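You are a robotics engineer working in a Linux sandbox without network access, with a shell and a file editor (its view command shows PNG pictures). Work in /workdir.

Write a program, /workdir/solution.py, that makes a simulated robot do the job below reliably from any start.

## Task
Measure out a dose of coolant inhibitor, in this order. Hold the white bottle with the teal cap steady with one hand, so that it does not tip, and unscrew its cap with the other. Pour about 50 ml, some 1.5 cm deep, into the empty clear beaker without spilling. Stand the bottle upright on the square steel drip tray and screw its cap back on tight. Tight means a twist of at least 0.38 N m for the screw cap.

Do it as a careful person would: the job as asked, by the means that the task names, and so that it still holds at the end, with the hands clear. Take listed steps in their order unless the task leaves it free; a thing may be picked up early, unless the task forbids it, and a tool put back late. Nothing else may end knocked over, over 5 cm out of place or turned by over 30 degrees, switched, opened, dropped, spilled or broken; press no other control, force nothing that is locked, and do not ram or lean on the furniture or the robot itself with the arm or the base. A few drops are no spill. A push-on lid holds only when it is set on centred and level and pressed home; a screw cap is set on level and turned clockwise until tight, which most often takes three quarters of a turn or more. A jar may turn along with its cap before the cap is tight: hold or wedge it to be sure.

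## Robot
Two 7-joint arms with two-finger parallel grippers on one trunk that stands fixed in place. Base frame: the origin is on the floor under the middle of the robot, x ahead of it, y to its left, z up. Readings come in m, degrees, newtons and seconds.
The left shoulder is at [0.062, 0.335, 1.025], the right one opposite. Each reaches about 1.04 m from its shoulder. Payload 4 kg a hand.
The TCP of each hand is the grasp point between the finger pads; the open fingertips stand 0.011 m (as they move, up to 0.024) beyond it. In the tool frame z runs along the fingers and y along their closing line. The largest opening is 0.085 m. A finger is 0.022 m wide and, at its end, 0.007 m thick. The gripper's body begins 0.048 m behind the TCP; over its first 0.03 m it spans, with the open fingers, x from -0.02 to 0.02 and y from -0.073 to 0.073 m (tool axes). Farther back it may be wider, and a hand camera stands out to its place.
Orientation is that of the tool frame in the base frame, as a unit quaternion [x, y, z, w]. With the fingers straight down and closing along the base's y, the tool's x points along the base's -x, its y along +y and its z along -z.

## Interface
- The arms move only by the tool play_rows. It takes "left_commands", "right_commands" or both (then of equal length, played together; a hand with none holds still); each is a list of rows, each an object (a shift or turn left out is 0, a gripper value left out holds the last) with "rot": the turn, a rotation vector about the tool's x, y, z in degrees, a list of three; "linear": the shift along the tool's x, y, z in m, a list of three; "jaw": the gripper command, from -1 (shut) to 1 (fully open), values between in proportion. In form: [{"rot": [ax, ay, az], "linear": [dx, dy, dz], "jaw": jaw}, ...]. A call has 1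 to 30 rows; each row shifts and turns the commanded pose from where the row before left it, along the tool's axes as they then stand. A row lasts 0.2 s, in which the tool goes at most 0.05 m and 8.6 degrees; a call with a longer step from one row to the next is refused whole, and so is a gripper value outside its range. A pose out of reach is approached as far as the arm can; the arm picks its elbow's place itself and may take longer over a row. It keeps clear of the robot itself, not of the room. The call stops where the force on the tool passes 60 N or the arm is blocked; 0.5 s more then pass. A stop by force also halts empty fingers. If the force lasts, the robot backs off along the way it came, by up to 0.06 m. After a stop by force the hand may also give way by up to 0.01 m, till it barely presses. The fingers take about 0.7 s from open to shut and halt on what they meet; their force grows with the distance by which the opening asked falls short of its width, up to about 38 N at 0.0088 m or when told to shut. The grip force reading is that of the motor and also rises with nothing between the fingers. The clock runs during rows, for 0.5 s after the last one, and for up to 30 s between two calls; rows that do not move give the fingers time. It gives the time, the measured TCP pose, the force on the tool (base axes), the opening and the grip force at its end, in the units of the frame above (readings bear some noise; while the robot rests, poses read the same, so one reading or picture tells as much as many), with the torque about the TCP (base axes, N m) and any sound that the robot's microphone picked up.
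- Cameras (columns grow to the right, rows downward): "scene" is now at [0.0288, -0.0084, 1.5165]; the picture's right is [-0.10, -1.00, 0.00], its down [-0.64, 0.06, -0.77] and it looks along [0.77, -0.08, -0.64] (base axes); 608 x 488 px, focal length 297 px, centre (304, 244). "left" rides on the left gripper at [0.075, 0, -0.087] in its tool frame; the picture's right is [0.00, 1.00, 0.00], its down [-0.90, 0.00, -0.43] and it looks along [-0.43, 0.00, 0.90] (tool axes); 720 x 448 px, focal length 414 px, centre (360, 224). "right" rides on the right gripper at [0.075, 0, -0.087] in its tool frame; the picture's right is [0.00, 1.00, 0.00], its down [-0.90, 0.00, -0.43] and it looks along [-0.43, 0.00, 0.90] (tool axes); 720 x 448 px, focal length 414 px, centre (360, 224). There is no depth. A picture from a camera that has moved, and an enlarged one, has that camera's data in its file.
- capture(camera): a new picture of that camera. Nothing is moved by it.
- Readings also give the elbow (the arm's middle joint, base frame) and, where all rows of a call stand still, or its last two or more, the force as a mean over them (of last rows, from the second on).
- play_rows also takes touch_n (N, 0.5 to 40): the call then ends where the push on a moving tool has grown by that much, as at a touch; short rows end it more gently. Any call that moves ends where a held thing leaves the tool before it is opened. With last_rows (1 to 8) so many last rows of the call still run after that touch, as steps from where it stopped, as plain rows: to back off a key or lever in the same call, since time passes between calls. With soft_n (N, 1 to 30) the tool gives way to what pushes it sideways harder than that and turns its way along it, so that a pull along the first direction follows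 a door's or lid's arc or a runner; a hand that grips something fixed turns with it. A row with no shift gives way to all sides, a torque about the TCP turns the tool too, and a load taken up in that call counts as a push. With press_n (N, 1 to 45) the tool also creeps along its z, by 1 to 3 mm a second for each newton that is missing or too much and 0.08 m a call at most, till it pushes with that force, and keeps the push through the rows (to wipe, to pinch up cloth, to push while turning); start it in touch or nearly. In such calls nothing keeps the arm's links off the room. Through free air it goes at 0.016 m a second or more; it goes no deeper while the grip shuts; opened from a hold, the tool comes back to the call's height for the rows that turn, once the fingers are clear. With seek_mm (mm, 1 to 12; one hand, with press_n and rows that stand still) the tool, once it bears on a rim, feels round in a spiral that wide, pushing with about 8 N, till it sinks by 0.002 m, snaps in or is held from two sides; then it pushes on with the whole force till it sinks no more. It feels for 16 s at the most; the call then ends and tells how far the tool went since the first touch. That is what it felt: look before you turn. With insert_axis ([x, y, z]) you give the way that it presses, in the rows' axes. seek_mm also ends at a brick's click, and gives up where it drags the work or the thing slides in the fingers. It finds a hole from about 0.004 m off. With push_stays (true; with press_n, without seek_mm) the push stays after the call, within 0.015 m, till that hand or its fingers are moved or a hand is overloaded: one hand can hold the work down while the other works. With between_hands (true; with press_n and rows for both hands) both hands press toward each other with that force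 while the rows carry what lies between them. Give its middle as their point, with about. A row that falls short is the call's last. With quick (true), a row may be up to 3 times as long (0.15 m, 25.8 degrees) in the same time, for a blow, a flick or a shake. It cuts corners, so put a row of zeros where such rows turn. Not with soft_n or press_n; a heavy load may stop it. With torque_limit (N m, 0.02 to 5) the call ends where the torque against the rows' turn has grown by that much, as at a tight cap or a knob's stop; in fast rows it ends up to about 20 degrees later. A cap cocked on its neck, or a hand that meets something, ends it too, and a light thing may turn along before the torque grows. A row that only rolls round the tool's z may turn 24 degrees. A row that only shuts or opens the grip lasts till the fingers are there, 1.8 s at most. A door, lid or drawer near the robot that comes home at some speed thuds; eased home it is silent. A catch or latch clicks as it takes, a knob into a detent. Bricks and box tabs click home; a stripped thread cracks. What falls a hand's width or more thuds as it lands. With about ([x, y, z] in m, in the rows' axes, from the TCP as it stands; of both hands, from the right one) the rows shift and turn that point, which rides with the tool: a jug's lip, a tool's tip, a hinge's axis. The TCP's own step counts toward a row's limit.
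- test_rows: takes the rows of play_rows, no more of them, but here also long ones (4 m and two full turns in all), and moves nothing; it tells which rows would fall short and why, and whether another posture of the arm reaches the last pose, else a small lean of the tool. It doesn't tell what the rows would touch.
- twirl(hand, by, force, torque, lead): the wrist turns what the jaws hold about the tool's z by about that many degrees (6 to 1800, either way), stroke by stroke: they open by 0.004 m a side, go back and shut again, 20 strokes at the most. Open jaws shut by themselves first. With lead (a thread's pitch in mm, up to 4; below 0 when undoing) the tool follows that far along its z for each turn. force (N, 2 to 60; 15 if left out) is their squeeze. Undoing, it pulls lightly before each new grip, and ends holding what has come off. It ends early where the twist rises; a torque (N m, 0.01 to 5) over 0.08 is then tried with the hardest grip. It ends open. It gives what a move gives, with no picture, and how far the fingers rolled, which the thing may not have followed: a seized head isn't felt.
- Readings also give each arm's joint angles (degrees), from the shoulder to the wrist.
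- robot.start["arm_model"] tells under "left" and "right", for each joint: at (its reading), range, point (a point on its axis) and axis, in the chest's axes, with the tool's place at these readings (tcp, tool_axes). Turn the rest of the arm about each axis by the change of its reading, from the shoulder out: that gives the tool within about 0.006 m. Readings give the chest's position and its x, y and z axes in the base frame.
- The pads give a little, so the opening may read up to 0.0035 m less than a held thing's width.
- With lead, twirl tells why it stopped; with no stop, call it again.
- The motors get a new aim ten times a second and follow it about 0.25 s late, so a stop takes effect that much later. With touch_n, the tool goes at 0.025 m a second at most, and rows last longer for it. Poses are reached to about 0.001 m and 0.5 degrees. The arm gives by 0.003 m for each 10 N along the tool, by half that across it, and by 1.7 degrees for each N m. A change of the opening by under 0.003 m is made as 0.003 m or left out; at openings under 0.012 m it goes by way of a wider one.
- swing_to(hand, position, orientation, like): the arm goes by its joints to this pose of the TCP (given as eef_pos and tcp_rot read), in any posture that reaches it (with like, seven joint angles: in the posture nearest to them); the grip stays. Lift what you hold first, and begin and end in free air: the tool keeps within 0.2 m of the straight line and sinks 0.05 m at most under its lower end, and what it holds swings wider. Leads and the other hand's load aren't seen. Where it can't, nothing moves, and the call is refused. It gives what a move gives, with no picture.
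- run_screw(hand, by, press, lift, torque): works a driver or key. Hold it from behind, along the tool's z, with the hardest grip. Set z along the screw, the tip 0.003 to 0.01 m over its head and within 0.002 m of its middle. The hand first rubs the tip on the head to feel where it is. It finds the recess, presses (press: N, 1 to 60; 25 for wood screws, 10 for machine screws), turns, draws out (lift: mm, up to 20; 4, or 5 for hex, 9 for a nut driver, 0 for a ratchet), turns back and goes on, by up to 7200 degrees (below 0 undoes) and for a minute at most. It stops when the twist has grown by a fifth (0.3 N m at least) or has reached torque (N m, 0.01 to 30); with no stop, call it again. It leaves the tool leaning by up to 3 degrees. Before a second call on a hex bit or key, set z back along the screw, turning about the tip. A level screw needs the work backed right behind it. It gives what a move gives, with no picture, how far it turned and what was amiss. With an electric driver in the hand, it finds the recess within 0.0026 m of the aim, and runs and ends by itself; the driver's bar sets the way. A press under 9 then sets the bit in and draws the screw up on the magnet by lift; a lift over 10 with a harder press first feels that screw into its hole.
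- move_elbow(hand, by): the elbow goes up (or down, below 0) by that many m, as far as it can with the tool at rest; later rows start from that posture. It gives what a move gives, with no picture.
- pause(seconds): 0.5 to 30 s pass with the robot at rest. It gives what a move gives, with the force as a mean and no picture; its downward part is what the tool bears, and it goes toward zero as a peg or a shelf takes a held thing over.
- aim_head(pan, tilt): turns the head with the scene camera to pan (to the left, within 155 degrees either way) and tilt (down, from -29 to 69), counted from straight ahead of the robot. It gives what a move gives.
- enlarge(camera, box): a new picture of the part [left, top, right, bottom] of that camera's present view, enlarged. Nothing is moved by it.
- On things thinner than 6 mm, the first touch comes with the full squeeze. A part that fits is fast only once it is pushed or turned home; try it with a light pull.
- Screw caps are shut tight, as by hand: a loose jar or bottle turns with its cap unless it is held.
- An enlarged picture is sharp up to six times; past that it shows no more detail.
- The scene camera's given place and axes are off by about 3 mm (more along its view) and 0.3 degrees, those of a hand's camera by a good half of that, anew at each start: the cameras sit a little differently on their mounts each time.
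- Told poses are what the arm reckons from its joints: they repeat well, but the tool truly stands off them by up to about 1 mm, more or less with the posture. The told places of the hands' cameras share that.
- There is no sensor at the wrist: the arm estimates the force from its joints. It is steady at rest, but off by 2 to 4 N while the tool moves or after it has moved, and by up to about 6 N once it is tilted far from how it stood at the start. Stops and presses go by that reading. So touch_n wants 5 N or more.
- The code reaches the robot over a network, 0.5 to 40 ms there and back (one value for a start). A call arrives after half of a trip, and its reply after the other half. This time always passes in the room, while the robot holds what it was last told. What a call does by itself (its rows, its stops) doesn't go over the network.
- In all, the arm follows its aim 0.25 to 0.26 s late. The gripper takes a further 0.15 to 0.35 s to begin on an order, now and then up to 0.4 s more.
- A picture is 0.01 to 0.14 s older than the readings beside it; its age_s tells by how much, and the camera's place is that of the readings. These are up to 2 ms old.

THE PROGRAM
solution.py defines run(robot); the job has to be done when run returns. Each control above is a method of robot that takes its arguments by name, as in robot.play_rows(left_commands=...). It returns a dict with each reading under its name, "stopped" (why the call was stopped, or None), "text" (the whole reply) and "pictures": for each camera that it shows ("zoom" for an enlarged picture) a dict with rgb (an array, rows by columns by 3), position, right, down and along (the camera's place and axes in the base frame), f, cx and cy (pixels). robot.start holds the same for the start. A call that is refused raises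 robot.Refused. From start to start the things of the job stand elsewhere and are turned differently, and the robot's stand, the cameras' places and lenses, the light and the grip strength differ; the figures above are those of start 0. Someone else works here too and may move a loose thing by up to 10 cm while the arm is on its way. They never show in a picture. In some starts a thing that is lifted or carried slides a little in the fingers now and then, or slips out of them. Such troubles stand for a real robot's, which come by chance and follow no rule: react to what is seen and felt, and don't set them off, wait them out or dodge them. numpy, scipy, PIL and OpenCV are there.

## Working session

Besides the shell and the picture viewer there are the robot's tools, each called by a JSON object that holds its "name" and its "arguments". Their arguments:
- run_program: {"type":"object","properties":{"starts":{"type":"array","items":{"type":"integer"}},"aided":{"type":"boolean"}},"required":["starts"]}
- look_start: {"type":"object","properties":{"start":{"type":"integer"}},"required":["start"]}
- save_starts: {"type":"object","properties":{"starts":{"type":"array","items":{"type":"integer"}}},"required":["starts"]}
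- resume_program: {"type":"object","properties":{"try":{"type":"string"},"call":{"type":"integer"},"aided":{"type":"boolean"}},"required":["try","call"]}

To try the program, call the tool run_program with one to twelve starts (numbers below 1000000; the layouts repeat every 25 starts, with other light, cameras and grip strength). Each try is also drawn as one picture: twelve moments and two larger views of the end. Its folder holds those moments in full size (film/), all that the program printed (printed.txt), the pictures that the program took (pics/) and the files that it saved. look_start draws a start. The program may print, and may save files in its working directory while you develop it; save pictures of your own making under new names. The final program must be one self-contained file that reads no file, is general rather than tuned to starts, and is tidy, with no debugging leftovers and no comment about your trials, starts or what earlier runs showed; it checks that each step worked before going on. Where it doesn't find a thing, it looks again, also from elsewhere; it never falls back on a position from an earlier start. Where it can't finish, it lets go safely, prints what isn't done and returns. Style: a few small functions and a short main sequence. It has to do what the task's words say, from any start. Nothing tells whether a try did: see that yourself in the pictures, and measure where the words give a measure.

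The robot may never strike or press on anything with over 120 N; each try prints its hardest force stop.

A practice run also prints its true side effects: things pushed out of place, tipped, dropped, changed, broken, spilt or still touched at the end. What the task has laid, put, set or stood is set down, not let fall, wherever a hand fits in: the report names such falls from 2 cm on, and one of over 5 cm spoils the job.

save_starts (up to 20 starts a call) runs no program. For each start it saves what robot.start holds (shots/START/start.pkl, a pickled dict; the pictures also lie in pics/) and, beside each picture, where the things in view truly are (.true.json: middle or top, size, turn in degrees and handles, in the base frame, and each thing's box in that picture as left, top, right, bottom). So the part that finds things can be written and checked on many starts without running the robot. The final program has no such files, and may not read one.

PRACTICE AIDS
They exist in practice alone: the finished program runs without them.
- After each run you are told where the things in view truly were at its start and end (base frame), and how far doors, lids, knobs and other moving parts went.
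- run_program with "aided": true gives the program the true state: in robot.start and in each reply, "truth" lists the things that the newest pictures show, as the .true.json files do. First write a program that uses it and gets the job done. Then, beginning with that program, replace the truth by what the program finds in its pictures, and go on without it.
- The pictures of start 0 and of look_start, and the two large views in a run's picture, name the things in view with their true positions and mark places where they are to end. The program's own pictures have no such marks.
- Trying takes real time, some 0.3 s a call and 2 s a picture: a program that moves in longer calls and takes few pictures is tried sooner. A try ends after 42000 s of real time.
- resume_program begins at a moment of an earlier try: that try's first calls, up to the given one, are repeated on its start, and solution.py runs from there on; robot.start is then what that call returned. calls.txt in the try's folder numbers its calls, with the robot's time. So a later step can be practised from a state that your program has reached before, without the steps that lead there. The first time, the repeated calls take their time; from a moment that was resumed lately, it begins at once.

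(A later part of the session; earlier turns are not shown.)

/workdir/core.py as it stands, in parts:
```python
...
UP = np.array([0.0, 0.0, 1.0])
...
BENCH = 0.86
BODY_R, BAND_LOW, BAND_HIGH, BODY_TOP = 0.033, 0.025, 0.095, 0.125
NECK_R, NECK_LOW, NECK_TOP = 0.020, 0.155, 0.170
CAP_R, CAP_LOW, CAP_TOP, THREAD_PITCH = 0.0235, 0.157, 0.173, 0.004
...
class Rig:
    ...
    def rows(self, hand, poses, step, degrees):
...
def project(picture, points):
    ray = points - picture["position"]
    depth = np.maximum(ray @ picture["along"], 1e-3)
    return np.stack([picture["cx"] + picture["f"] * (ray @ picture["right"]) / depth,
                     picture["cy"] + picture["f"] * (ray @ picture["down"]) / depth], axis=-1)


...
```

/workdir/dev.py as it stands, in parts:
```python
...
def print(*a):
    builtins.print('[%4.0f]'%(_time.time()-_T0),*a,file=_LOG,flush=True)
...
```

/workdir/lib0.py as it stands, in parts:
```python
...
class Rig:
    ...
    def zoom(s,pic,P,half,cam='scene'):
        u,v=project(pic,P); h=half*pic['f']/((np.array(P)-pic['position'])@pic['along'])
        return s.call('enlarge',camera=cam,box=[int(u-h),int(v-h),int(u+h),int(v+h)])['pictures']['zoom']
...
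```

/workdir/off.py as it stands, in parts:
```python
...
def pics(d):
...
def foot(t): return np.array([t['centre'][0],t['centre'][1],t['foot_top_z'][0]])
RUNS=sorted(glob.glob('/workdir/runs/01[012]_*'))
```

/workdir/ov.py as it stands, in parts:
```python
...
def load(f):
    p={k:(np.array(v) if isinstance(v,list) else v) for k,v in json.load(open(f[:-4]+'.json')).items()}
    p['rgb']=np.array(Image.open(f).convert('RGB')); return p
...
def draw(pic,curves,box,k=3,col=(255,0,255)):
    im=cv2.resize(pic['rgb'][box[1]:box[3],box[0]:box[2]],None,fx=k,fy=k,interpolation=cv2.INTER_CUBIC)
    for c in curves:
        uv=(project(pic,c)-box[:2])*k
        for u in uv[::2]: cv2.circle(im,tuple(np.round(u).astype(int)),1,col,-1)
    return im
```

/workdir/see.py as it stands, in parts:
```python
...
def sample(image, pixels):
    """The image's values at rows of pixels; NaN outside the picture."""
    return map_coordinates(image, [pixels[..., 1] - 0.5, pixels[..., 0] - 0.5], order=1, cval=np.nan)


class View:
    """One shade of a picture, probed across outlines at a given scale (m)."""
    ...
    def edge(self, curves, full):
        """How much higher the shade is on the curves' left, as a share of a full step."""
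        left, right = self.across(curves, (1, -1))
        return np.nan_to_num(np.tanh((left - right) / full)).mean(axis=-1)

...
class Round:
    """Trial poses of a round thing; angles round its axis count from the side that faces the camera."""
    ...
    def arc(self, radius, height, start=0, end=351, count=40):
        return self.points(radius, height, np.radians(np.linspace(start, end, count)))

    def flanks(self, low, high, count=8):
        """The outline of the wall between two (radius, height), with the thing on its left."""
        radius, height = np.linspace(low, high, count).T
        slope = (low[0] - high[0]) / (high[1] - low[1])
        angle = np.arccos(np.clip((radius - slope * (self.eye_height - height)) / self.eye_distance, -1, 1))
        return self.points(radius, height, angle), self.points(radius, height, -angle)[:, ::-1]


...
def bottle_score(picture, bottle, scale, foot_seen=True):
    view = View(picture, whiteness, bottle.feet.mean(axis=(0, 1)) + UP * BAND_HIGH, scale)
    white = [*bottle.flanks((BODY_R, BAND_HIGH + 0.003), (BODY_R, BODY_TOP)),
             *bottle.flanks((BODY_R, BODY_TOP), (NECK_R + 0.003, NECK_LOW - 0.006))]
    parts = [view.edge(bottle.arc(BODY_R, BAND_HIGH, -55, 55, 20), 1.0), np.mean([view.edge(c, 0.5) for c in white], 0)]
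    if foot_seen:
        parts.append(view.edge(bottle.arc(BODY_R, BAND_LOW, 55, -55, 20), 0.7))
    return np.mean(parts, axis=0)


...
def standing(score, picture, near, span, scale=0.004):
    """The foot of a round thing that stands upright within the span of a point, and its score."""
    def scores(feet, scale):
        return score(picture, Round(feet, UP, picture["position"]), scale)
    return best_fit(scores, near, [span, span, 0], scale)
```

```bash
cd /workdir && cat dev.py e6.py off.py t1.py ov.py mont.py && nproc && free -g
```

```text
import builtins, time as _time, json as _json
_LOG=open('log.txt','w'); _T0=_time.time(); TRUTH={}
def print(*a):
    builtins.print('[%4.0f]'%(_time.time()-_T0),*a,file=_LOG,flush=True)
def _note(r):
    for t in r.get('truth',[]) or []:
        if 'centre' in t: TRUTH[t['name']]=t
_call=Rig.call
def _logged(self,control,**k):
    r=_call(self,control,**k); _note(r)
    extra=[(a,r[a]) for a in r if any(w in a for w in ('sound','reach','short','heard','microphone'))]
    if r.get('stopped') or (extra and control!='test_rows'): print('   !',control,r.get('stopped'),extra)
    if r.get('pictures') and r.get('truth'):
        with open('truth.jsonl','a') as f:
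            f.write(_json.dumps({'cam':list(r['pictures'])[0],'pos':list(map(float,list(r['pictures'].values())[0]['position'])),'truth':[t for t in r['truth'] if t['name'] in('inhibitor bottle','screw cap','clean beaker','drip tray')]})+'\n')
    return r
Rig.call=_logged
def foot_of(n):
    t=TRUTH[n]; return np.array([t['centre'][0],t['centre'][1],t['foot_top_z'][0]])
def show(rig,tag,h):
    L=rig.state; print(tag,'t',L['time_s'],h,L[h+'_eef_pos'],'F',L[h+'_force'],'w',L[h+'_gripper_width'],L[h+'_grip_force'],'q',np.round(L[h+'_joint angles']).astype(int).tolist())
def inhand(rig,tag,h,n):
    t=TRUTH[n]; p,R=rig.pose(h); print(tag,'t',rig.state['time_s'],n,t['centre'],'in hand',np.round(R.T@(np.array(t['centre'])-p)*1e3,1),'tilt',t['tilt'],'w',rig.state[h+'_gripper_width'],rig.state[h+'_grip_force'])
def run(robot):
    rig=Rig(robot); _note(robot.start)
    for h in ('left','right'): park(rig,h); show(rig,'park',h)
    rig.call('aim_head',pan=0,tilt=40); rig.head=rig.picture('scene')
    for y in (0.38,0,-0.38): rig.close_up(np.array([0.72,y,0.92]),0.22)
    print({k:(v['centre'],v['yaw']) for k,v in TRUTH.items() if k in('inhibitor bottle','clean beaker','drip tray','picking bin')})
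    b=foot_of('inhibitor bottle'); k=foot_of('clean beaker')
    for az in grip_azimuths(b,k):
        if rig.reaches('right',[side_grip(b,az,0.1,0.12),side_grip(b,az,0.1),side_grip(b,az)]): break
        print('no',az)
    print('az',az,hand_gap(b,az,k))
    rig.move('right',[side_grip(b,az,0.1,0.12)]); show(rig,'high','right')
    for back,lift in ((0.1,0.12),(0.1,0.0),(0.05,0),(0,0)):
        rig.move('right',[side_grip(b,az,back,lift)],step=0.025); rig.picture('right'); show(rig,'pre','right')
        if np.linalg.norm(foot_of('inhibitor bottle')-b)>0.004 or np.linalg.norm(foot_of('clean beaker')-k)>0.004:
            print('MOVED',back,lift,foot_of('inhibitor bottle')-b,foot_of('clean beaker')-k); b=foot_of('inhibitor bottle'); k=foot_of('clean beaker')
            if back<0.1: return
            rig.move('right',[side_grip(b,az,back,lift)],step=0.025); rig.picture('right')
    rig.jaw('right',-1); rig.picture('right'); inhand(rig,'grip','right','inhibitor bottle')
    rig.move('right',[side_grip(b,az,0,CARRY_LIFT)],step=0.02); rig.picture('right'); inhand(rig,'lift','right','inhibitor bottle')
    t=foot_of('drip tray')+UP*TRAY_FLOOR; az=bearing(t[:2]-SHOULDER['right']); t=t-0.04*heading(az)
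    rig.move('right',[side_grip(t,az,0,CARRY_LIFT)],step=0.025); rig.picture('right'); inhand(rig,'carry','right','inhibitor bottle'); show(rig,'over','right')
    rig.move('right',[side_grip(t,az,0,0.02)],step=0.025); rig.picture('right'); inhand(rig,'low','right','inhibitor bottle')
    rig.move('right',[side_grip(t,az,0,-0.01)],step=0.004,touch_n=6); rig.picture('right'); inhand(rig,'down','right','inhibitor bottle'); show(rig,'down','right')
    rig.close_up(t,0.2)
    print({k:(v['centre'],v['yaw']) for k,v in TRUTH.items() if k in('inhibitor bottle','clean beaker','drip tray')})
import glob,json,time,sys,os
exec(open('/workdir/core.py').read()+open('/workdir/see.py').read())
from PIL import Image
from ov import load,draw
def pics(d):
    F=[f for f in sorted(glob.glob(d+'/pics/*.png')) if not os.path.basename(f).startswith('000')]
    T=[json.loads(l) for l in open(d+'/truth.jsonl')]
    assert len(F)==len(T),(d,len(F),len(T))
    known={}; out=[]
    for f,t in zip(F,T):
        for x in t['truth']: known[x['name']]=x
        out.append((f,t['cam'],dict(known)))
    return out
def foot(t): return np.array([t['centre'][0],t['centre'][1],t['foot_top_z'][0]])
RUNS=sorted(glob.glob('/workdir/runs/01[012]_*'))
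from off import *
for d in RUNS:
    P=pics(d); K=P[4][2]; line=d[-11:]
    for name,sc,s0 in (('inhibitor bottle',bottle_score,0.006),('clean beaker',beaker_score,0.0035)):
        t0=time.time()
        res=[standing(sc,load(P[1+i][0]),np.array([0.72,y,BENCH]),0.25,s0) for i,y in enumerate((0.38,0,-0.38))]
        e=[(r[0]-foot(K[name]))[:2]*1e3 for r in res]; i=np.argmax([r[1] for r in res])
        false=[r[1] for r,x in zip(res,e) if np.linalg.norm(x)>20]
        line+=' | %s %.2f false %.2f %.1fs'%(np.round(e[i],1),res[i][1],max(false),time.time()-t0)
        r=standing(sc,load(P[4][0]),foot(K[name])+[0.005,0.005,0],0.02,0.003); line+=' R %s %.2f'%(np.round((r[0]-foot(K[name]))[:2]*1e3,1),r[1])
    print(line)
import json, numpy as np, cv2
from PIL import Image
def load(f):
    p={k:(np.array(v) if isinstance(v,list) else v) for k,v in json.load(open(f[:-4]+'.json')).items()}
    p['rgb']=np.array(Image.open(f).convert('RGB')); return p
def project(pic,P):
    d=np.asarray(P,float)-pic['position']; z=d@pic['along']
    return np.stack([pic['cx']+pic['f']*(d@pic['right'])/z,pic['cy']+pic['f']*(d@pic['down'])/z],-1)
def circ(c,r,z,n=120):
    a=np.linspace(0,2*np.pi,n); return np.c_[c[0]+r*np.cos(a),c[1]+r*np.sin(a),np.full(n,z)]
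def draw(pic,curves,box,k=3,col=(255,0,255)):
    im=cv2.resize(pic['rgb'][box[1]:box[3],box[0]:box[2]],None,fx=k,fy=k,interpolation=cv2.INTER_CUBIC)
    for c in curves:
        uv=(project(pic,c)-box[:2])*k
        for u in uv[::2]: cv2.circle(im,tuple(np.round(u).astype(int)),1,col,-1)
    return im
import sys
from PIL import Image, ImageDraw
def mont(files,out,cols=3,scale=1.0):
    ims=[Image.open(f).convert('RGB') for f in files]
    w=int(max(i.width for i in ims)*scale); h=int(max(i.height for i in ims)*scale)
    rows=(len(ims)+cols-1)//cols
    W=Image.new('RGB',(w*min(cols,len(ims)),h*rows))
    for k,(i,f) in enumerate(zip(ims,files)):
        i=i.resize((int(i.width*scale),int(i.height*scale)),Image.LANCZOS)
        ImageDraw.Draw(i).text((3,3),'/'.join(f.split('/')[-3::2]),fill=(255,255,0))
        W.paste(i,((k%cols)*w,(k//cols)*h))
    W.save(out)
if __name__=='__main__':
    mont(sys.argv[3:],'/workdir/v/m.png',int(sys.argv[1]),float(sys.argv[2]))
2
               total        used        free      shared  buff/cache   available
Mem:               3           0           3           0           0           3
Swap:              0           0           0
```

```bash
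cd /workdir && python t1.py; ls runs/010_start1/pics | head -50; head -c 1500 runs/010_start1/truth.jsonl; cat runs/010_start1/log.txt
```

```text
/010_start1 | [14.2 -3.5] 0.71 false 0.27 0.6s R [6.1 1.8] 0.50 | [ 5.8 -3.1] 0.99 false -0.01 0.8s R [-23.7 -23.7] 0.00
010_start11 | [ 7. -6.] 0.71 false 0.20 0.5s R [3.1 0.8] 0.62 | [-4.3 -5.3] 0.99 false 0.01 0.7s R [-1.2 -1.2] 0.20
010_start17 | [10.3  6.3] 0.68 false 0.23 0.6s R [2.4 4.9] 0.64 | [1.9 1.5] 0.94 false -0.05 0.8s R [-23.7 -23.7] 0.00
/010_start8 | [ 0.3 -7.1] 0.72 false 0.19 0.6s R [4.  0.1] 0.61 | [-7.3 -3.8] 0.99 false -0.06 0.7s R [-5.1 -5.7] 0.03
011_start10 | [14.5 -6.1] 0.73 false 0.23 0.5s R [6.8 1.1] 0.62 | [ 3.1 -4.5] 0.88 false -0.03 0.7s R [-23.7 -23.7] 0.00
011_start12 | [16.8 -7.2] 0.71 false 0.27 0.5s R [5.4 2.6] 0.60 | [ 8.8 -5.5] 0.80 false 0.00 0.9s R [ 0.5 -1.8] 0.41
011_start13 | [0.2 1.4] 0.66 false 0.27 0.6s R [-0.9  3.3] 0.59 | [-9.8  3. ] 0.99 false -0.12 0.8s R [21.2  0.3] 0.03
/011_start2 | [ 8. -1.] 0.68 false 0.28 0.6s R [3.2 4. ] 0.58 | [-2.3  0.1] 0.99 false -0.12 0.7s R [-23.7 -23.7] 0.00
011_start25 | [ 5.5 -2.9] 0.73 false 0.23 0.6s R [ 5.6 -1.2] 0.67 | [-3.6  0.2] 0.99 false -0.07 0.8s R [ 1.5 -0.2] 0.70
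/011_start3 | [13.1  1.3] 0.68 false 0.28 0.6s R [4.6 1.9] 0.63 | [1.6 3.4] 0.99 false -0.10 0.7s R [-23.7 -23.7] 0.00
/011_start4 | [8.5 0.2] 0.66 false 0.18 0.6s R [1.5 1. ] 0.60 | [2.1 0.5] 0.96 false -0.05 0.8s R [ 0.6 -4.1] 0.33
/011_start5 | [16.4 -2.8] 0.70 false 0.25 0.6s R [4.4 4.2] 0.62 | [ 4.8 -2.4] 0.99 false -0.07 0.8s R [-23.7 -23.7] 0.00
/011_start6 | [ 5.9 -1.9] 0.77 false 0.18 0.6s R [3.7 4.1] 0.61 | [-4.8  2.3] 0.99 false -0.10 0.7s R [0.1 2.4] 0.32
/011_start7 | [ 2.2 -0.1] 0.68 false 0.20 0.6s R [3.6 3.3] 0.62 | [-7.7  2.1] 0.95 false 0.01 0.8s R [0.2 0.3] 0.72
/011_start9 | [ 4.3 -2.9] 0.69 false 0.35 0.6s R [3.5 1.2] 0.65 | [-3.9 -0.9] 0.98 false 0.01 0.7s R [-23.7 -23.7] 0.00
012_start14 | [5.  1.8] 0.77 false 0.16 0.6s R [2.  0.3] 0.65 | [-3.9  5.9] 0.99 false -0.02 0.8s R [ 9.1 20.3] 0.02
012_start15 | [ 9.4 -1.4] 0.67 false 0.28 0.6s R [ 2.8 -1.4] 0.62 | [ 0.1 -3.1] 0.96 false -0.02 0.7s R [-23.7 -23.7] 0.00
012_start16 | [2.8 4.2] 0.68 false 0.29 0.6s R [5.9 4.1] 0.61 | [-7.5  5.1] 0.99 false -0.01 0.8s R [-23.7 -23.7] 0.00
012_start18 | [ 7.7 -7.5] 0.69 false 0.33 0.6s R [ 5.1 -1.6] 0.64 | [-0.6 -5.7] 0.99 false -0.13 0.7s R [ 0.4 -0.7] 0.79
012_start19 | [3.9 0.8] 0.66 false 0.32 0.6s R [4.3 2.9] 0.63 | [-2.4  1. ] 0.96 false -0.11 0.8s R [-8.9 22.1] 0.01
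012_start20 | [12.8  2.8] 0.69 false 0.30 0.6s R [2.4 0.5] 0.64 | [ 2.3 -0.1] 0.67 false -0.03 0.8s R [-19.1  16.4] 0.00
012_start21 | [ 1.6 -1.4] 0.71 false 0.28 0.6s R [4.  1.2] 0.60 | [-9.1  0.6] 0.99 false -0.06 0.7s R [-23.7 -23.7] 0.00
012_start22 | [ 9.4 -2.4] 0.73 false 0.24 0.6s R [ 4.6 -0.2] 0.63 | [2.  0.9] 0.99 false 0.02 0.8s R [-23.7 -23.7] 0.00
012_start23 | [10.   4.1] 0.68 false 0.27 0.5s R [2.1 3.9] 0.60 | [-1.1  1.8] 0.99 false 0.04 0.7s R [-23.7 -23.7] 0.00
012_start24 | [ 0.2 -0.5] 0.70 false 0.22 0.6s R [2.8 3.5] 0.59 | [-6.4  0.6] 0.98 false 0.00 0.8s R [-23.7 -23.7] 0.00
000_left.json
000_left.png
000_right.json
000_right.png
000_scene.json
000_scene.png
006_scene.json
006_scene.png
007_zoom.json
007_zoom.png
008_zoom.json
008_zoom.png
009_zoom.json
009_zoom.png
014_right.json
014_right.png
016_right.json
016_right.png
018_right.json
018_right.png
020_right.json
020_right.png
023_right.json
023_right.png
025_right.json
025_right.png
027_right.json
027_right.png
030_right.json
030_right.png
032_right.json
032_right.png
033_zoom.json
033_zoom.png
{"cam": "scene", "pos": [0.029, 0.0001, 1.516], "truth": [{"name": "inhibitor bottle", "centre": [0.669, -0.032, 0.945], "size": [0.068, 0.066, 0.17], "yaw": -91.0, "tilt": 0, "foot_top_z": [0.86, 1.03]}, {"name": "clean beaker", "centre": [0.665, -0.196, 0.908], "size": [0.068, 0.067, 0.095], "yaw": 174.0, "tilt": 0, "foot_top_z": [0.86, 0.955]}, {"name": "drip tray", "top": [0.682, 0.278, 0.867], "size": [0.14, 0.14], "yaw": -19.0}]}
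{"cam": "zoom", "pos": [0.029, 0.0001, 1.516], "truth": [{"name": "inhibitor bottle", "centre": [0.669, -0.032, 0.945], "size": [0.068, 0.066, 0.17], "yaw": -91.0, "tilt": 0, "foot_top_z": [0.86, 1.03]}, {"name": "clean beaker", "centre": [0.665, -0.196, 0.908], "size": [0.068, 0.067, 0.095], "yaw": 174.0, "tilt": 0, "foot_top_z": [0.86, 0.955]}, {"name": "drip tray", "top": [0.682, 0.278, 0.867], "size": [0.14, 0.14], "yaw": -19.0}]}
{"cam": "zoom", "pos": [0.029, 0.0001, 1.516], "truth": [{"name": "inhibitor bottle", "centre": [0.669, -0.032, 0.945], "size": [0.068, 0.066, 0.17], "yaw": -91.0, "tilt": 0, "foot_top_z": [0.86, 1.03]}, {"name": "clean beaker", "centre": [0.665, -0.196, 0.908], "size": [0.068, 0.067, 0.095], "yaw": 174.0, "tilt": 0, "foot_top_z": [0.86, 0.955]}, {"name": "drip tray", "top": [0.682, 0.278, 0.867], "size": [0.14, 0.14], "yaw": -19.0}]}
{"cam": "zoom", "pos": [0.029, 0.0001, 1.516], "truth": [{"name": "inhibitor bottle", "centre": [0.669, -0.032, 0.945], "size": [0.068, 0.066, 0.17], "yaw": -91.0, "tilt": 0, "foot_t[   7] park t 5.2 left [0.45, 0.52, 1.2002] F [1.8, 0.4, 0.7] w 0.0851 0.0 q [-7, 0, 36, 86, -24, 76, 56]
[  21] park t 15.5 right [0.5801, -0.5597, 1.1499] F [5.8, 4.7, -1.5] w 0.0851 0.0 q [-64, 20, -16, 115, 79, -58, -44]
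[  25] {'inhibitor bottle': ([0.669, -0.032, 0.945], -91.0), 'clean beaker': ([0.665, -0.196, 0.908], 174.0), 'picking bin': ([0.823, -0.3, 0.895], -90.0)}
[  25] az 30 0.030634734243791137
[  31] high t 20.9 right [0.5847, -0.0823, 1.0641] F [4.5, 5.4, -1.5] w 0.0851 0.0 q [-5, 28, -32, 135, 3, -58, 13]
[  34] pre t 22.4 right [0.5834, -0.0805, 1.0623] F [5.7, 3.6, -1.1] w 0.0851 0.1 q [-4, 28, -32, 135, 3, -59, 14]
[  37] pre t 23.9 right [0.5835, -0.0816, 0.9416] F [4.3, 4.2, -1.6] w 0.0851 0.1 q [1, 52, -25, 138, 9, -83, 21]
[  39] pre t 25.1 right [0.6266, -0.0564, 0.9332] F [3.4, 4.0, 0.0] w 0.0851 0.1 q [3, 53, -25, 129, 7, -75, 20]
[  41] pre t 26.1 right [0.6693, -0.0323, 0.9251] F [4.7, 4.4, -1.3] w 0.0851 0.1 q [4, 55, -26, 120, 6, -70, 20]
[  46] grip t 27.9 inhibitor bottle [0.669, -0.032, 0.945] in hand [19.3  0.1 -3.1] tilt 0 w 0.0666 51.3
[  50] lift t 29.8 inhibitor bottle [0.67, -0.032, 1.06] in hand [19.5  0.3 -2.9] tilt 1 w 0.0666 51.6
[  58] carry t 32.8 inhibitor bottle [0.654, 0.25, 1.066] in hand [19.3  0.3 -3.2] tilt 0 w 0.0666 51.2
[  58] over t 32.8 right [0.6536, 0.25, 1.0464] F [3.2, 3.8, -2.7] w 0.0666 51.2 q [28, 49, -28, 88, -10, -35, 29]
[  61] low t 34.1 inhibitor bottle [0.653, 0.25, 0.972] in hand [18.9 -0.3 -3.5] tilt 0 w 0.0666 51.6
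[  64]    ! play_rows stopped in row 7 (right hand): the force on the tool changed by as much as was asked; the commanded pose now lies on the row's line, as far along as the tool got []
[  65] down t 36.1 inhibitor bottle [0.654, 0.25, 0.953] in hand [18.8  0.1 -3.3] tilt 0 w 0.0666 51.6
[  65] down t 36.1 right [0.654, 0.2501, 0.9339] F [5.2, 4.9, -1.1] w 0.0666 51.6 q [28, 62, -28, 89, -2, -48, 26]
[  65] {'inhibitor bottle': ([0.654, 0.25, 0.953], -76.0), 'clean beaker': ([0.665, -0.196, 0.908], 174.0), 'drip tray': ([0.682, 0.278, 0.869], -19.0)}
```

```bash
cd /workdir && cat > t2.py <<'E'
from off import *
ims=[]
for d in RUNS[:2]:
    P=pics(d)
    for i in (4,5,7):
        f,c,K=P[i]; p=load(f); b=foot(K['inhibitor bottle'])
        B=Round(b[None],UP,p['position'])
        cs=[B.arc(BODY_R,BAND_HIGH,-80,80)[0],B.arc(BODY_R,BAND_LOW,-80,80)[0],B.arc(BODY_R,0,-80,80)[0],B.arc(CAP_R,CAP_TOP)[0],B.arc(CAP_R,CAP_LOW,-80,80)[0]]
        cs+=[x[0] for x in B.flanks((BODY_R,0),(BODY_R,BODY_TOP),40)]+[x[0] for x in B.flanks((BODY_R,BODY_TOP),(NECK_R+.003,NECK_LOW-.006),20)]
        im=draw(p,cs,[0,0,720,448],1); ims.append(im)
Image.fromarray(np.vstack([np.hstack(ims[:3]),np.hstack(ims[3:])])).save('v/a.png')
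E
python t2.py
```

```text
(no output)
```

View /workdir/v/a.png

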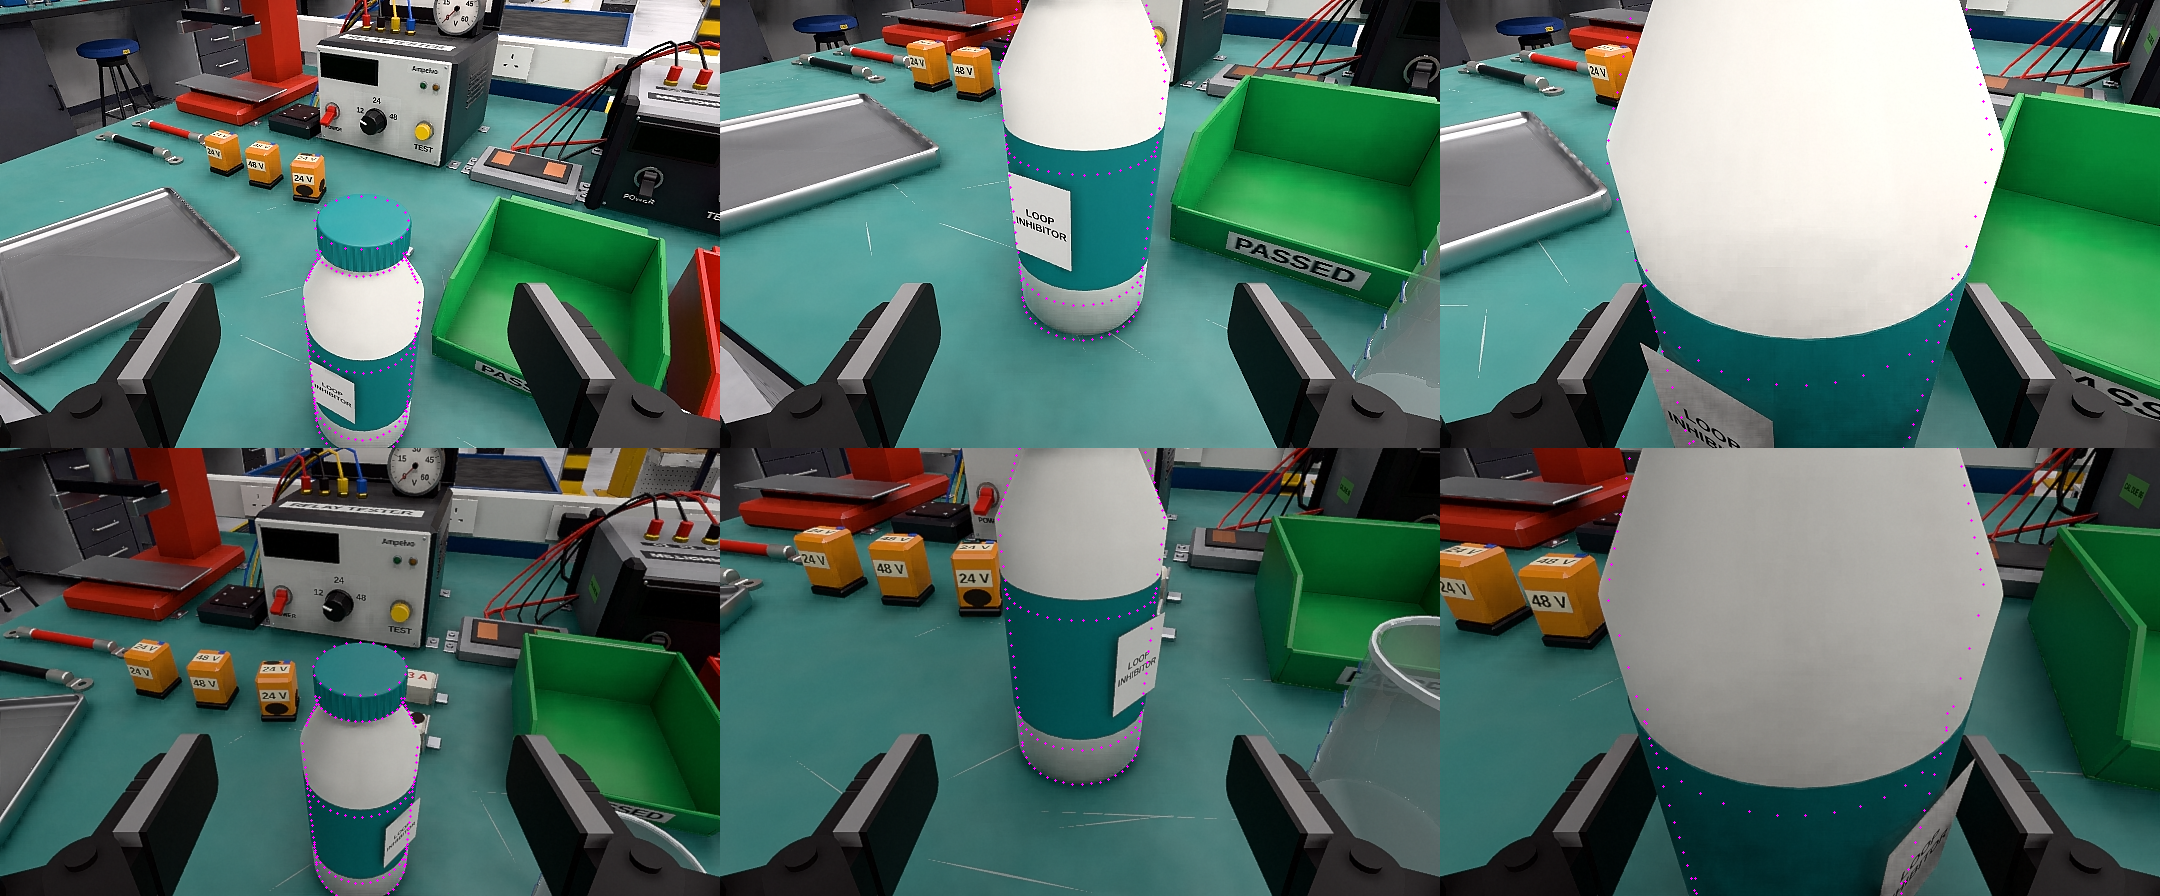

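```bash
cd /workdir && cat > t3.py <<'E'
from off import *
def scan(fn,vals,idx):
    out=[]
    for d in RUNS:
        P=pics(d)
        for i in idx:
            f,c,K=P[i]; p=load(f); b=foot(K['inhibitor bottle']); B=Round(b[None],UP,p['position'])
            v=View(p,whiteness,b+UP*.1,0.0006)
            s=[fn(v,B,x) for x in vals]; out.append(vals[int(np.argmax(s))])
    out=np.array(out).reshape(-1,len(idx)); return np.round(np.median(out,0)*1e3,2),np.round(out.std(0)*1e3,2)
print('R',scan(lambda v,B,r:np.mean([v.edge(c,1.5) for c in B.flanks((r,.108),(r,.122))]),np.arange(.030,.038,.0001),(4,5,6,7)))
print('hi',scan(lambda v,B,h:v.edge(B.arc(.034,h,-50,50),3)[0],np.arange(.09,.115,.0001),(4,5,6,7)))
print('lo',scan(lambda v,B,h:v.edge(B.arc(.034,h,50,-50),3)[0],np.arange(.02,.045,.0001),(4,5,6)))
for h in (.126,.13,.135,.14,.145,.15,.153):
  print('cone',h,scan(lambda v,B,r:np.mean([v.edge(c,1.5) for c in B.flanks((r+.0004,h-.001),(r-.0004,h+.001))]),np.arange(.018,.038,.0001),(4,5,6)))
print('caplow',scan(lambda v,B,h:v.edge(B.arc(.0235,h,50,-50),3)[0],np.arange(.15,.165,.0001),(4,)))
E
python t3.py
```

```text
R (array([34.6, 34.2, 34.2, 33.8]), array([1.2 , 1.16, 1.34, 1.31]))
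hi (array([104. , 103.9, 104.3, 104.4]), array([2.14, 1.4 , 1.27, 1.78]))
lo (array([35.6, 34.8, 34.8]), array([2.83, 1.56, 1.99]))
cone 0.126 (array([34. , 33.2, 32.9]), array([1.43, 1.77, 1.76]))
cone 0.13 (array([32.2, 31.2, 31.5]), array([1.31, 2.02, 2.62]))
cone 0.135 (array([29.2, 28. , 28.5]), array([1.56, 1.71, 1.81]))
cone 0.14 (array([26.6, 26.1, 26. ]), array([2.  , 2.78, 3.83]))
cone 0.145 (array([23.7, 22.1, 22.1]), array([5.94, 2.57, 3.88]))
cone 0.15 (array([20.6, 27.3, 18. ]), array([6.92, 7.16, 3.68]))
cone 0.153 (array([20.2, 18. , 18. ]), array([6.25, 0.  , 0.  ]))
caplow (array([157.3]), array([1.45]))
```

```bash
cd /workdir && sed -i 's/BODY_R, BAND_LOW, BAND_HIGH, BODY_TOP = .*/BODY_R, BAND_LOW, BAND_HIGH, BODY_TOP = 0.034, 0.035, 0.1042, 0.125/; s/NECK_R, NECK_LOW, NECK_TOP = .*/NECK_R, NECK_LOW, NECK_TOP = 0.020, 0.150, 0.170/' core.py && sed -i 's/(NECK_R + 0.003, NECK_LOW - 0.006))\]/(NECK_R, NECK_LOW))]/' see.py && python t1.py | cut -c1-75; ls runs/009_start0/pics/*.png | tail -14; python mont.py 4 0.8 $(ls runs/009_start0/pics/*zoom.png | tail -12)
```

```text
/010_start1 | [ 5.6 -2.2] 0.86 false 0.30 0.7s R [ 2.1 -0.4] 0.87 | [ 5.8 -
010_start11 | [-3.8 -5.7] 0.85 false 0.28 0.6s R [-1.4 -0.4] 0.86 | [-4.3 -
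010_start17 | [2.4 4.9] 0.82 false 0.22 0.6s R [0.6 0.5] 0.82 | [1.9 1.5] 0
/010_start8 | [-8.7 -4.4] 0.91 false 0.25 0.6s R [-0.5  0.6] 0.76 | [-7.3 -
011_start10 | [ 4.7 -3.9] 0.88 false 0.31 0.6s R [ 3.1 -1.5] 0.76 | [ 3.1 -
011_start12 | [ 7.2 -4.9] 0.86 false 0.25 0.6s R [ 1.6 -0.5] 0.84 | [ 8.8 -
011_start13 | [-9.5  1.4] 0.82 false 0.26 0.6s R [-4.1 -0.2] 0.82 | [-9.8  
/011_start2 | [-0.1  0.3] 0.83 false 0.28 0.6s R [-0.   0.6] 0.81 | [-2.3  
011_start25 | [-3.6  0.4] 0.93 false 0.26 0.6s R [1.3 0.7] 0.84 | [-3.6  0.
/011_start3 | [3.2 3.1] 0.77 false 0.26 0.6s R [ 0.7 -1.5] 0.83 | [1.6 3.4]
/011_start4 | [0.2 1.2] 0.79 false 0.25 0.6s R [-1.7 -2.2] 0.81 | [2.1 0.5]
/011_start5 | [ 6.9 -0.5] 0.90 false 0.26 0.6s R [0.7 1.4] 0.86 | [ 4.8 -2.
/011_start6 | [-3.6  1. ] 0.93 false 0.12 0.6s R [-0.7  1.9] 0.86 | [-4.8  
/011_start7 | [-6.1  2.4] 0.83 false 0.18 0.6s R [0.1 0.1] 0.87 | [-7.7  2.
/011_start9 | [-6.7 -2.6] 0.84 false 0.38 0.6s R [-0.6 -1.1] 0.82 | [-3.9 -
012_start14 | [-4.5  4.4] 0.93 false 0.18 0.5s R [-2.4 -1.3] 0.81 | [-3.9  
012_start15 | [-1.2 -2.1] 0.83 false 0.29 0.6s R [-1.  -3.9] 0.83 | [ 0.1 -
012_start16 | [-5.3  3.7] 0.85 false 0.18 0.6s R [ 3.5 -0.2] 0.85 | [-7.5  
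012_start18 | [-1.1 -4.8] 0.89 false 0.36 0.6s R [0.6 0.1] 0.86 | [-0.6 -5.
012_start19 | [-3.3  2. ] 0.81 false 0.30 0.6s R [0.1 0.3] 0.80 | [-2.4  1.
012_start20 | [2.9 1.6] 0.90 false 0.28 0.5s R [-2.2 -0.9] 0.78 | [ 2.3 -0.
012_start21 | [-8.2  0.1] 0.86 false 0.27 0.6s R [-0.6 -0. ] 0.76 | [-9.1  
012_start22 | [1.3 0.9] 0.88 false 0.23 0.6s R [-0.2 -1.6] 0.81 | [2.  0.9]
012_start23 | [-1.2  2. ] 0.85 false 0.21 0.6s R [-1.4  0.8] 0.86 | [-1.1  
012_start24 | [-11.4  -1.1] 0.84 false 0.28 0.6s R [-0.3 -0.3] 0.88 | [-6.4
runs/009_start0/pics/105_zoom.png
runs/009_start0/pics/109_zoom.png
runs/009_start0/pics/112_zoom.png
runs/009_start0/pics/116_zoom.png
runs/009_start0/pics/119_zoom.png
runs/009_start0/pics/123_zoom.png
runs/009_start0/pics/126_zoom.png
runs/009_start0/pics/130_zoom.png
runs/009_start0/pics/133_zoom.png
runs/009_start0/pics/137_zoom.png
runs/009_start0/pics/140_zoom.png
runs/009_start0/pics/144_zoom.png
runs/009_start0/pics/145_right.png
runs/009_start0/pics/146_scene.png
```

View /workdir/v/m.png

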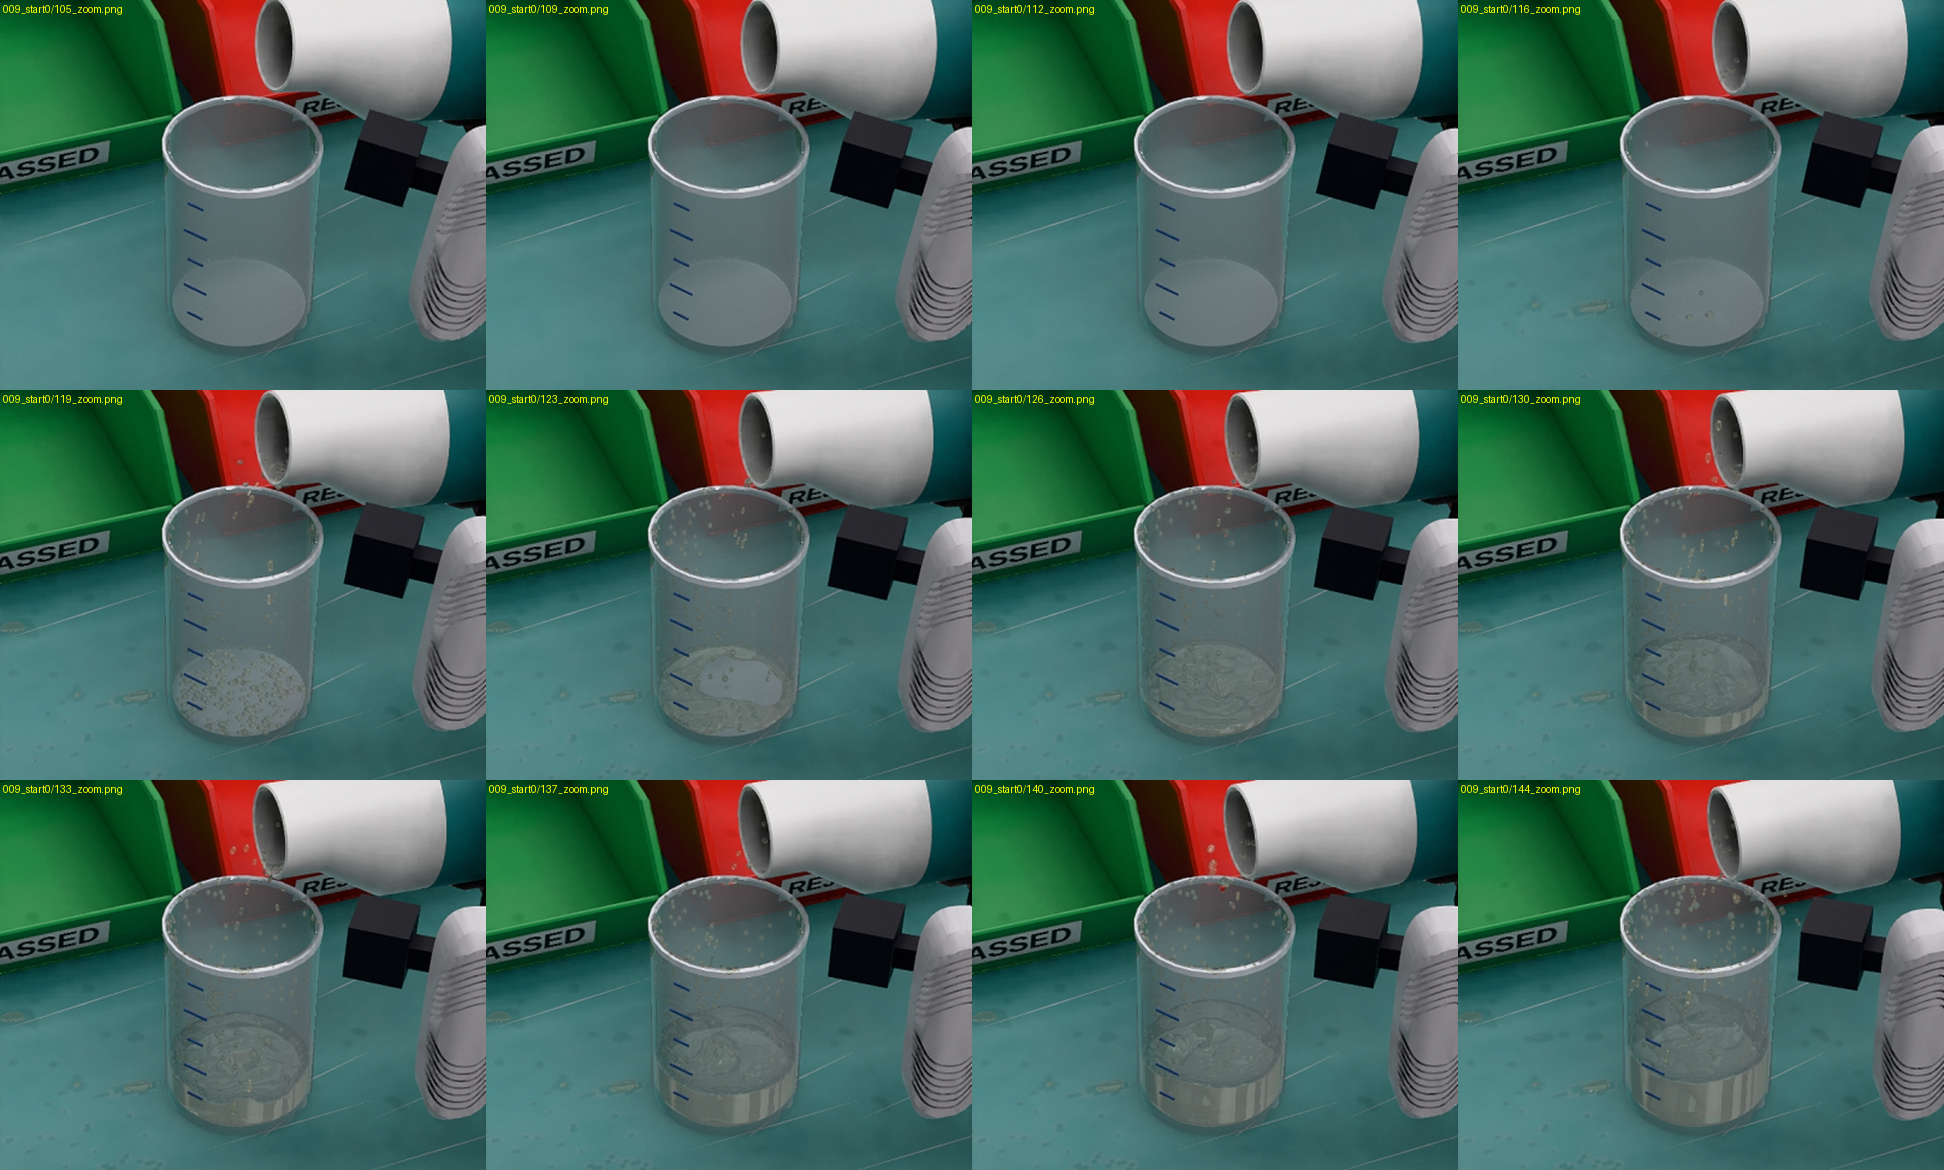

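```bash
cd /workdir && cat > t4.py <<'E'
from off import *
F=sorted(glob.glob('runs/009_start0/pics/*zoom.png'))[-12:]
ref=load(F[0])
c=ref['position']; ray=ref['along']*ref['f']+ref['right']*(304-ref['cx'])+ref['down']*(280-ref['cy']); g=c+ray*(0.91-c[2])/ray[2]; g[2]=BENCH
k,s=standing(beaker_score,ref,g,0.03,0.003); print(k,s)
B=Round(k[None],UP,c)
H=np.arange(-0.005,0.085,0.0005); A=np.linspace(-60,60,61)
pts=np.array([B.arc(.032,h,-60,60,61)[0] for h in H]); px=project(ref,pts)
def unw(p): 
    L=cv2.GaussianBlur(np.log(p['rgb']+np.float32(12)),(0,0),1.2); return np.stack([sample(L[...,i],px) for i in range(3)],-1)
R=unw(ref); rows=[[],[],[],[]]
for f in F[1:]:
    U=unw(load(f)); D=U-R
    rows[0].append(np.exp(U)[::-1]*1.6-20)
    rows[1].append(np.repeat((128+900*(D[...,1]-D[...,2]))[::-1,:,None],3,2))
    rows[2].append(np.repeat((128+900*(D[...,0]-D[...,2]))[::-1,:,None],3,2))
    rows[3].append(np.repeat((128+500*(D[...,1]))[::-1,:,None],3,2))
im=np.clip(np.vstack([np.hstack(r) for r in rows]),0,255).astype(np.uint8)
Image.fromarray(cv2.resize(im,None,fx=2.5,fy=1.5)).save('v/a.png')
E
python t4.py
```

```text
[ 0.70730703 -0.30011236  0.86      ] 0.9897235631942749
```

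View /workdir/v/a.png

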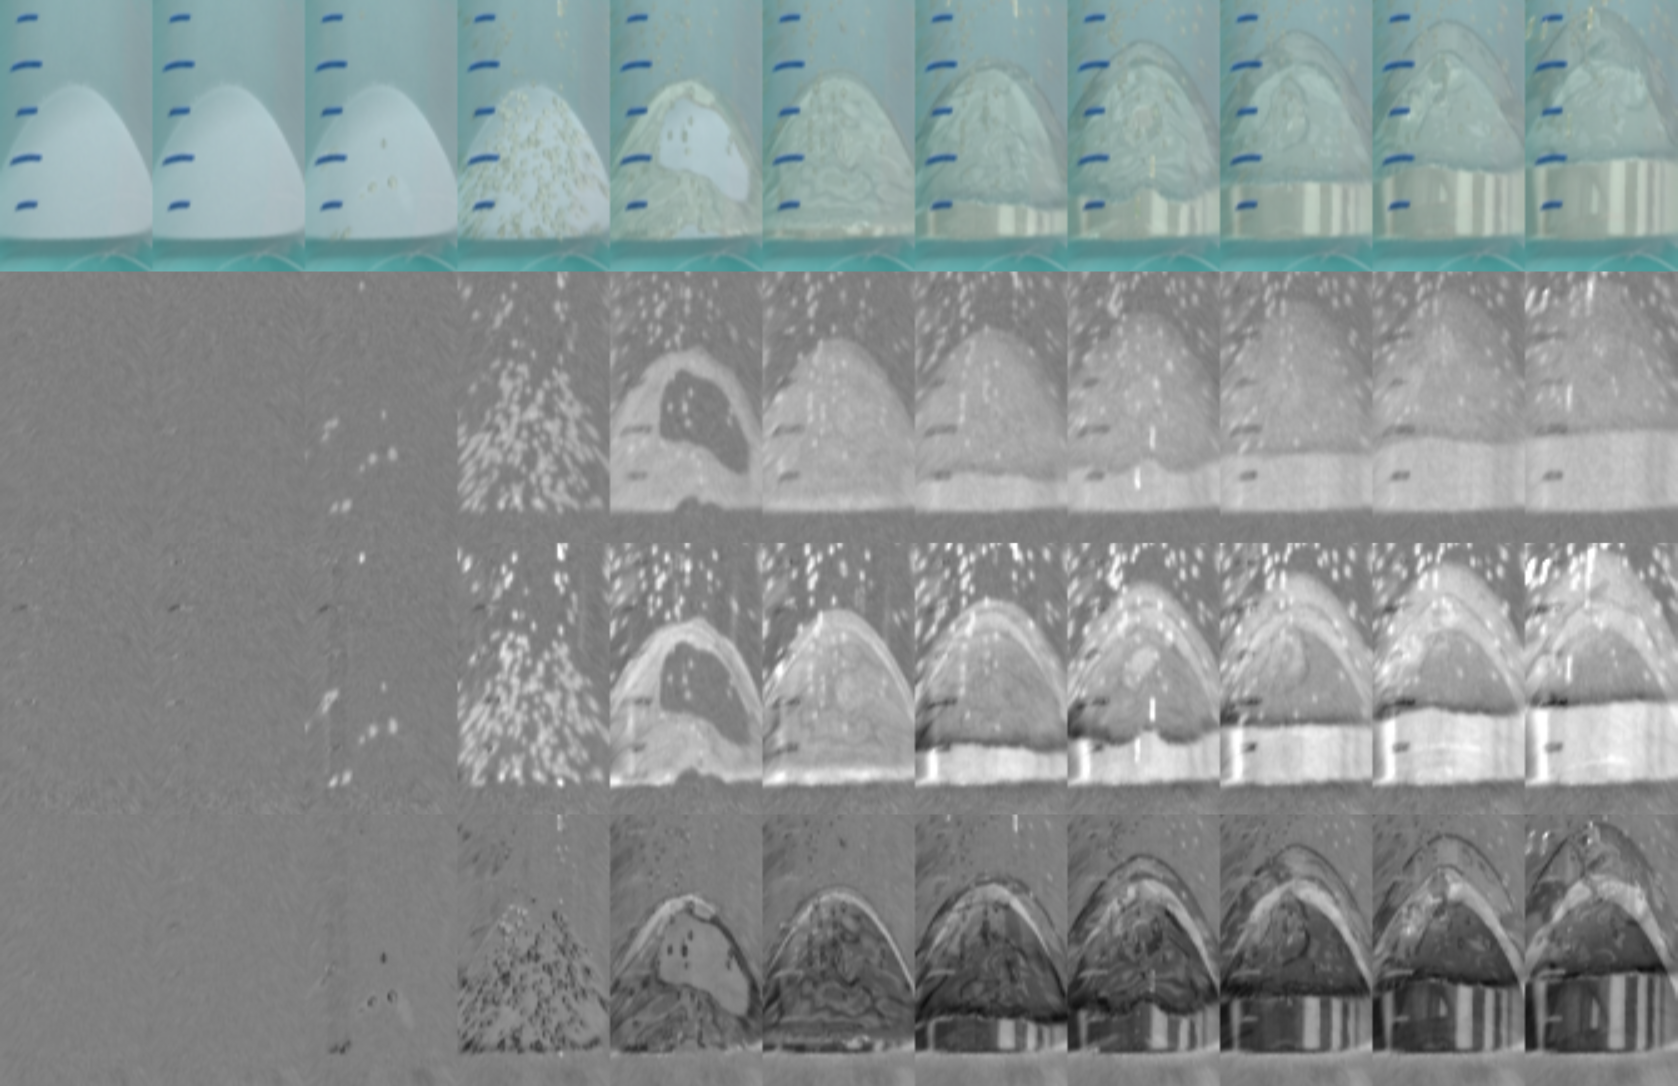

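```bash
cd /workdir && cat > t5.py <<'E'
from off import *
ims=[]
X,Y=np.meshgrid(np.arange(1.05,0.45,-0.004),np.arange(0.7,-0.6,-0.004),indexing='ij')
G=np.stack([X,Y,np.full_like(X,BENCH)],-1)
for d in RUNS:
    P=pics(d); p=load(P[0][0]); px=project(p,G)
    im=np.nan_to_num(np.stack([sample(p['rgb'][...,i].astype(float),px) for i in range(3)],-1)).astype(np.uint8).copy()
    cv2.putText(im,d.split('_')[-1],(2,12),0,0.45,(255,255,0)); ims.append(im)
    K0=P[3][2];K1=P[-1][2]
    for n,key in(('clean beaker','centre'),('drip tray','top')):
        if n in K0 and np.linalg.norm(np.subtract(K0[n][key],K1[n][key]))>0.004: print(d,n,K0[n],K1[n])
Image.fromarray(np.vstack([np.hstack(ims[i:i+5]) for i in range(0,25,5)])).save('v/a.png')
E
python t5.py; grep -l MOVED runs/01[012]*/log.txt
```

```text
Traceback (most recent call last):
  File "/workdir/t5.py", line 11, in <module>
    if n in K0 and np.linalg.norm(np.subtract(K0[n][key],K1[n][key]))>0.004: print(d,n,K0[n],K1[n])
                                                         ~~~~~^^^^^
KeyError: 'top'
```

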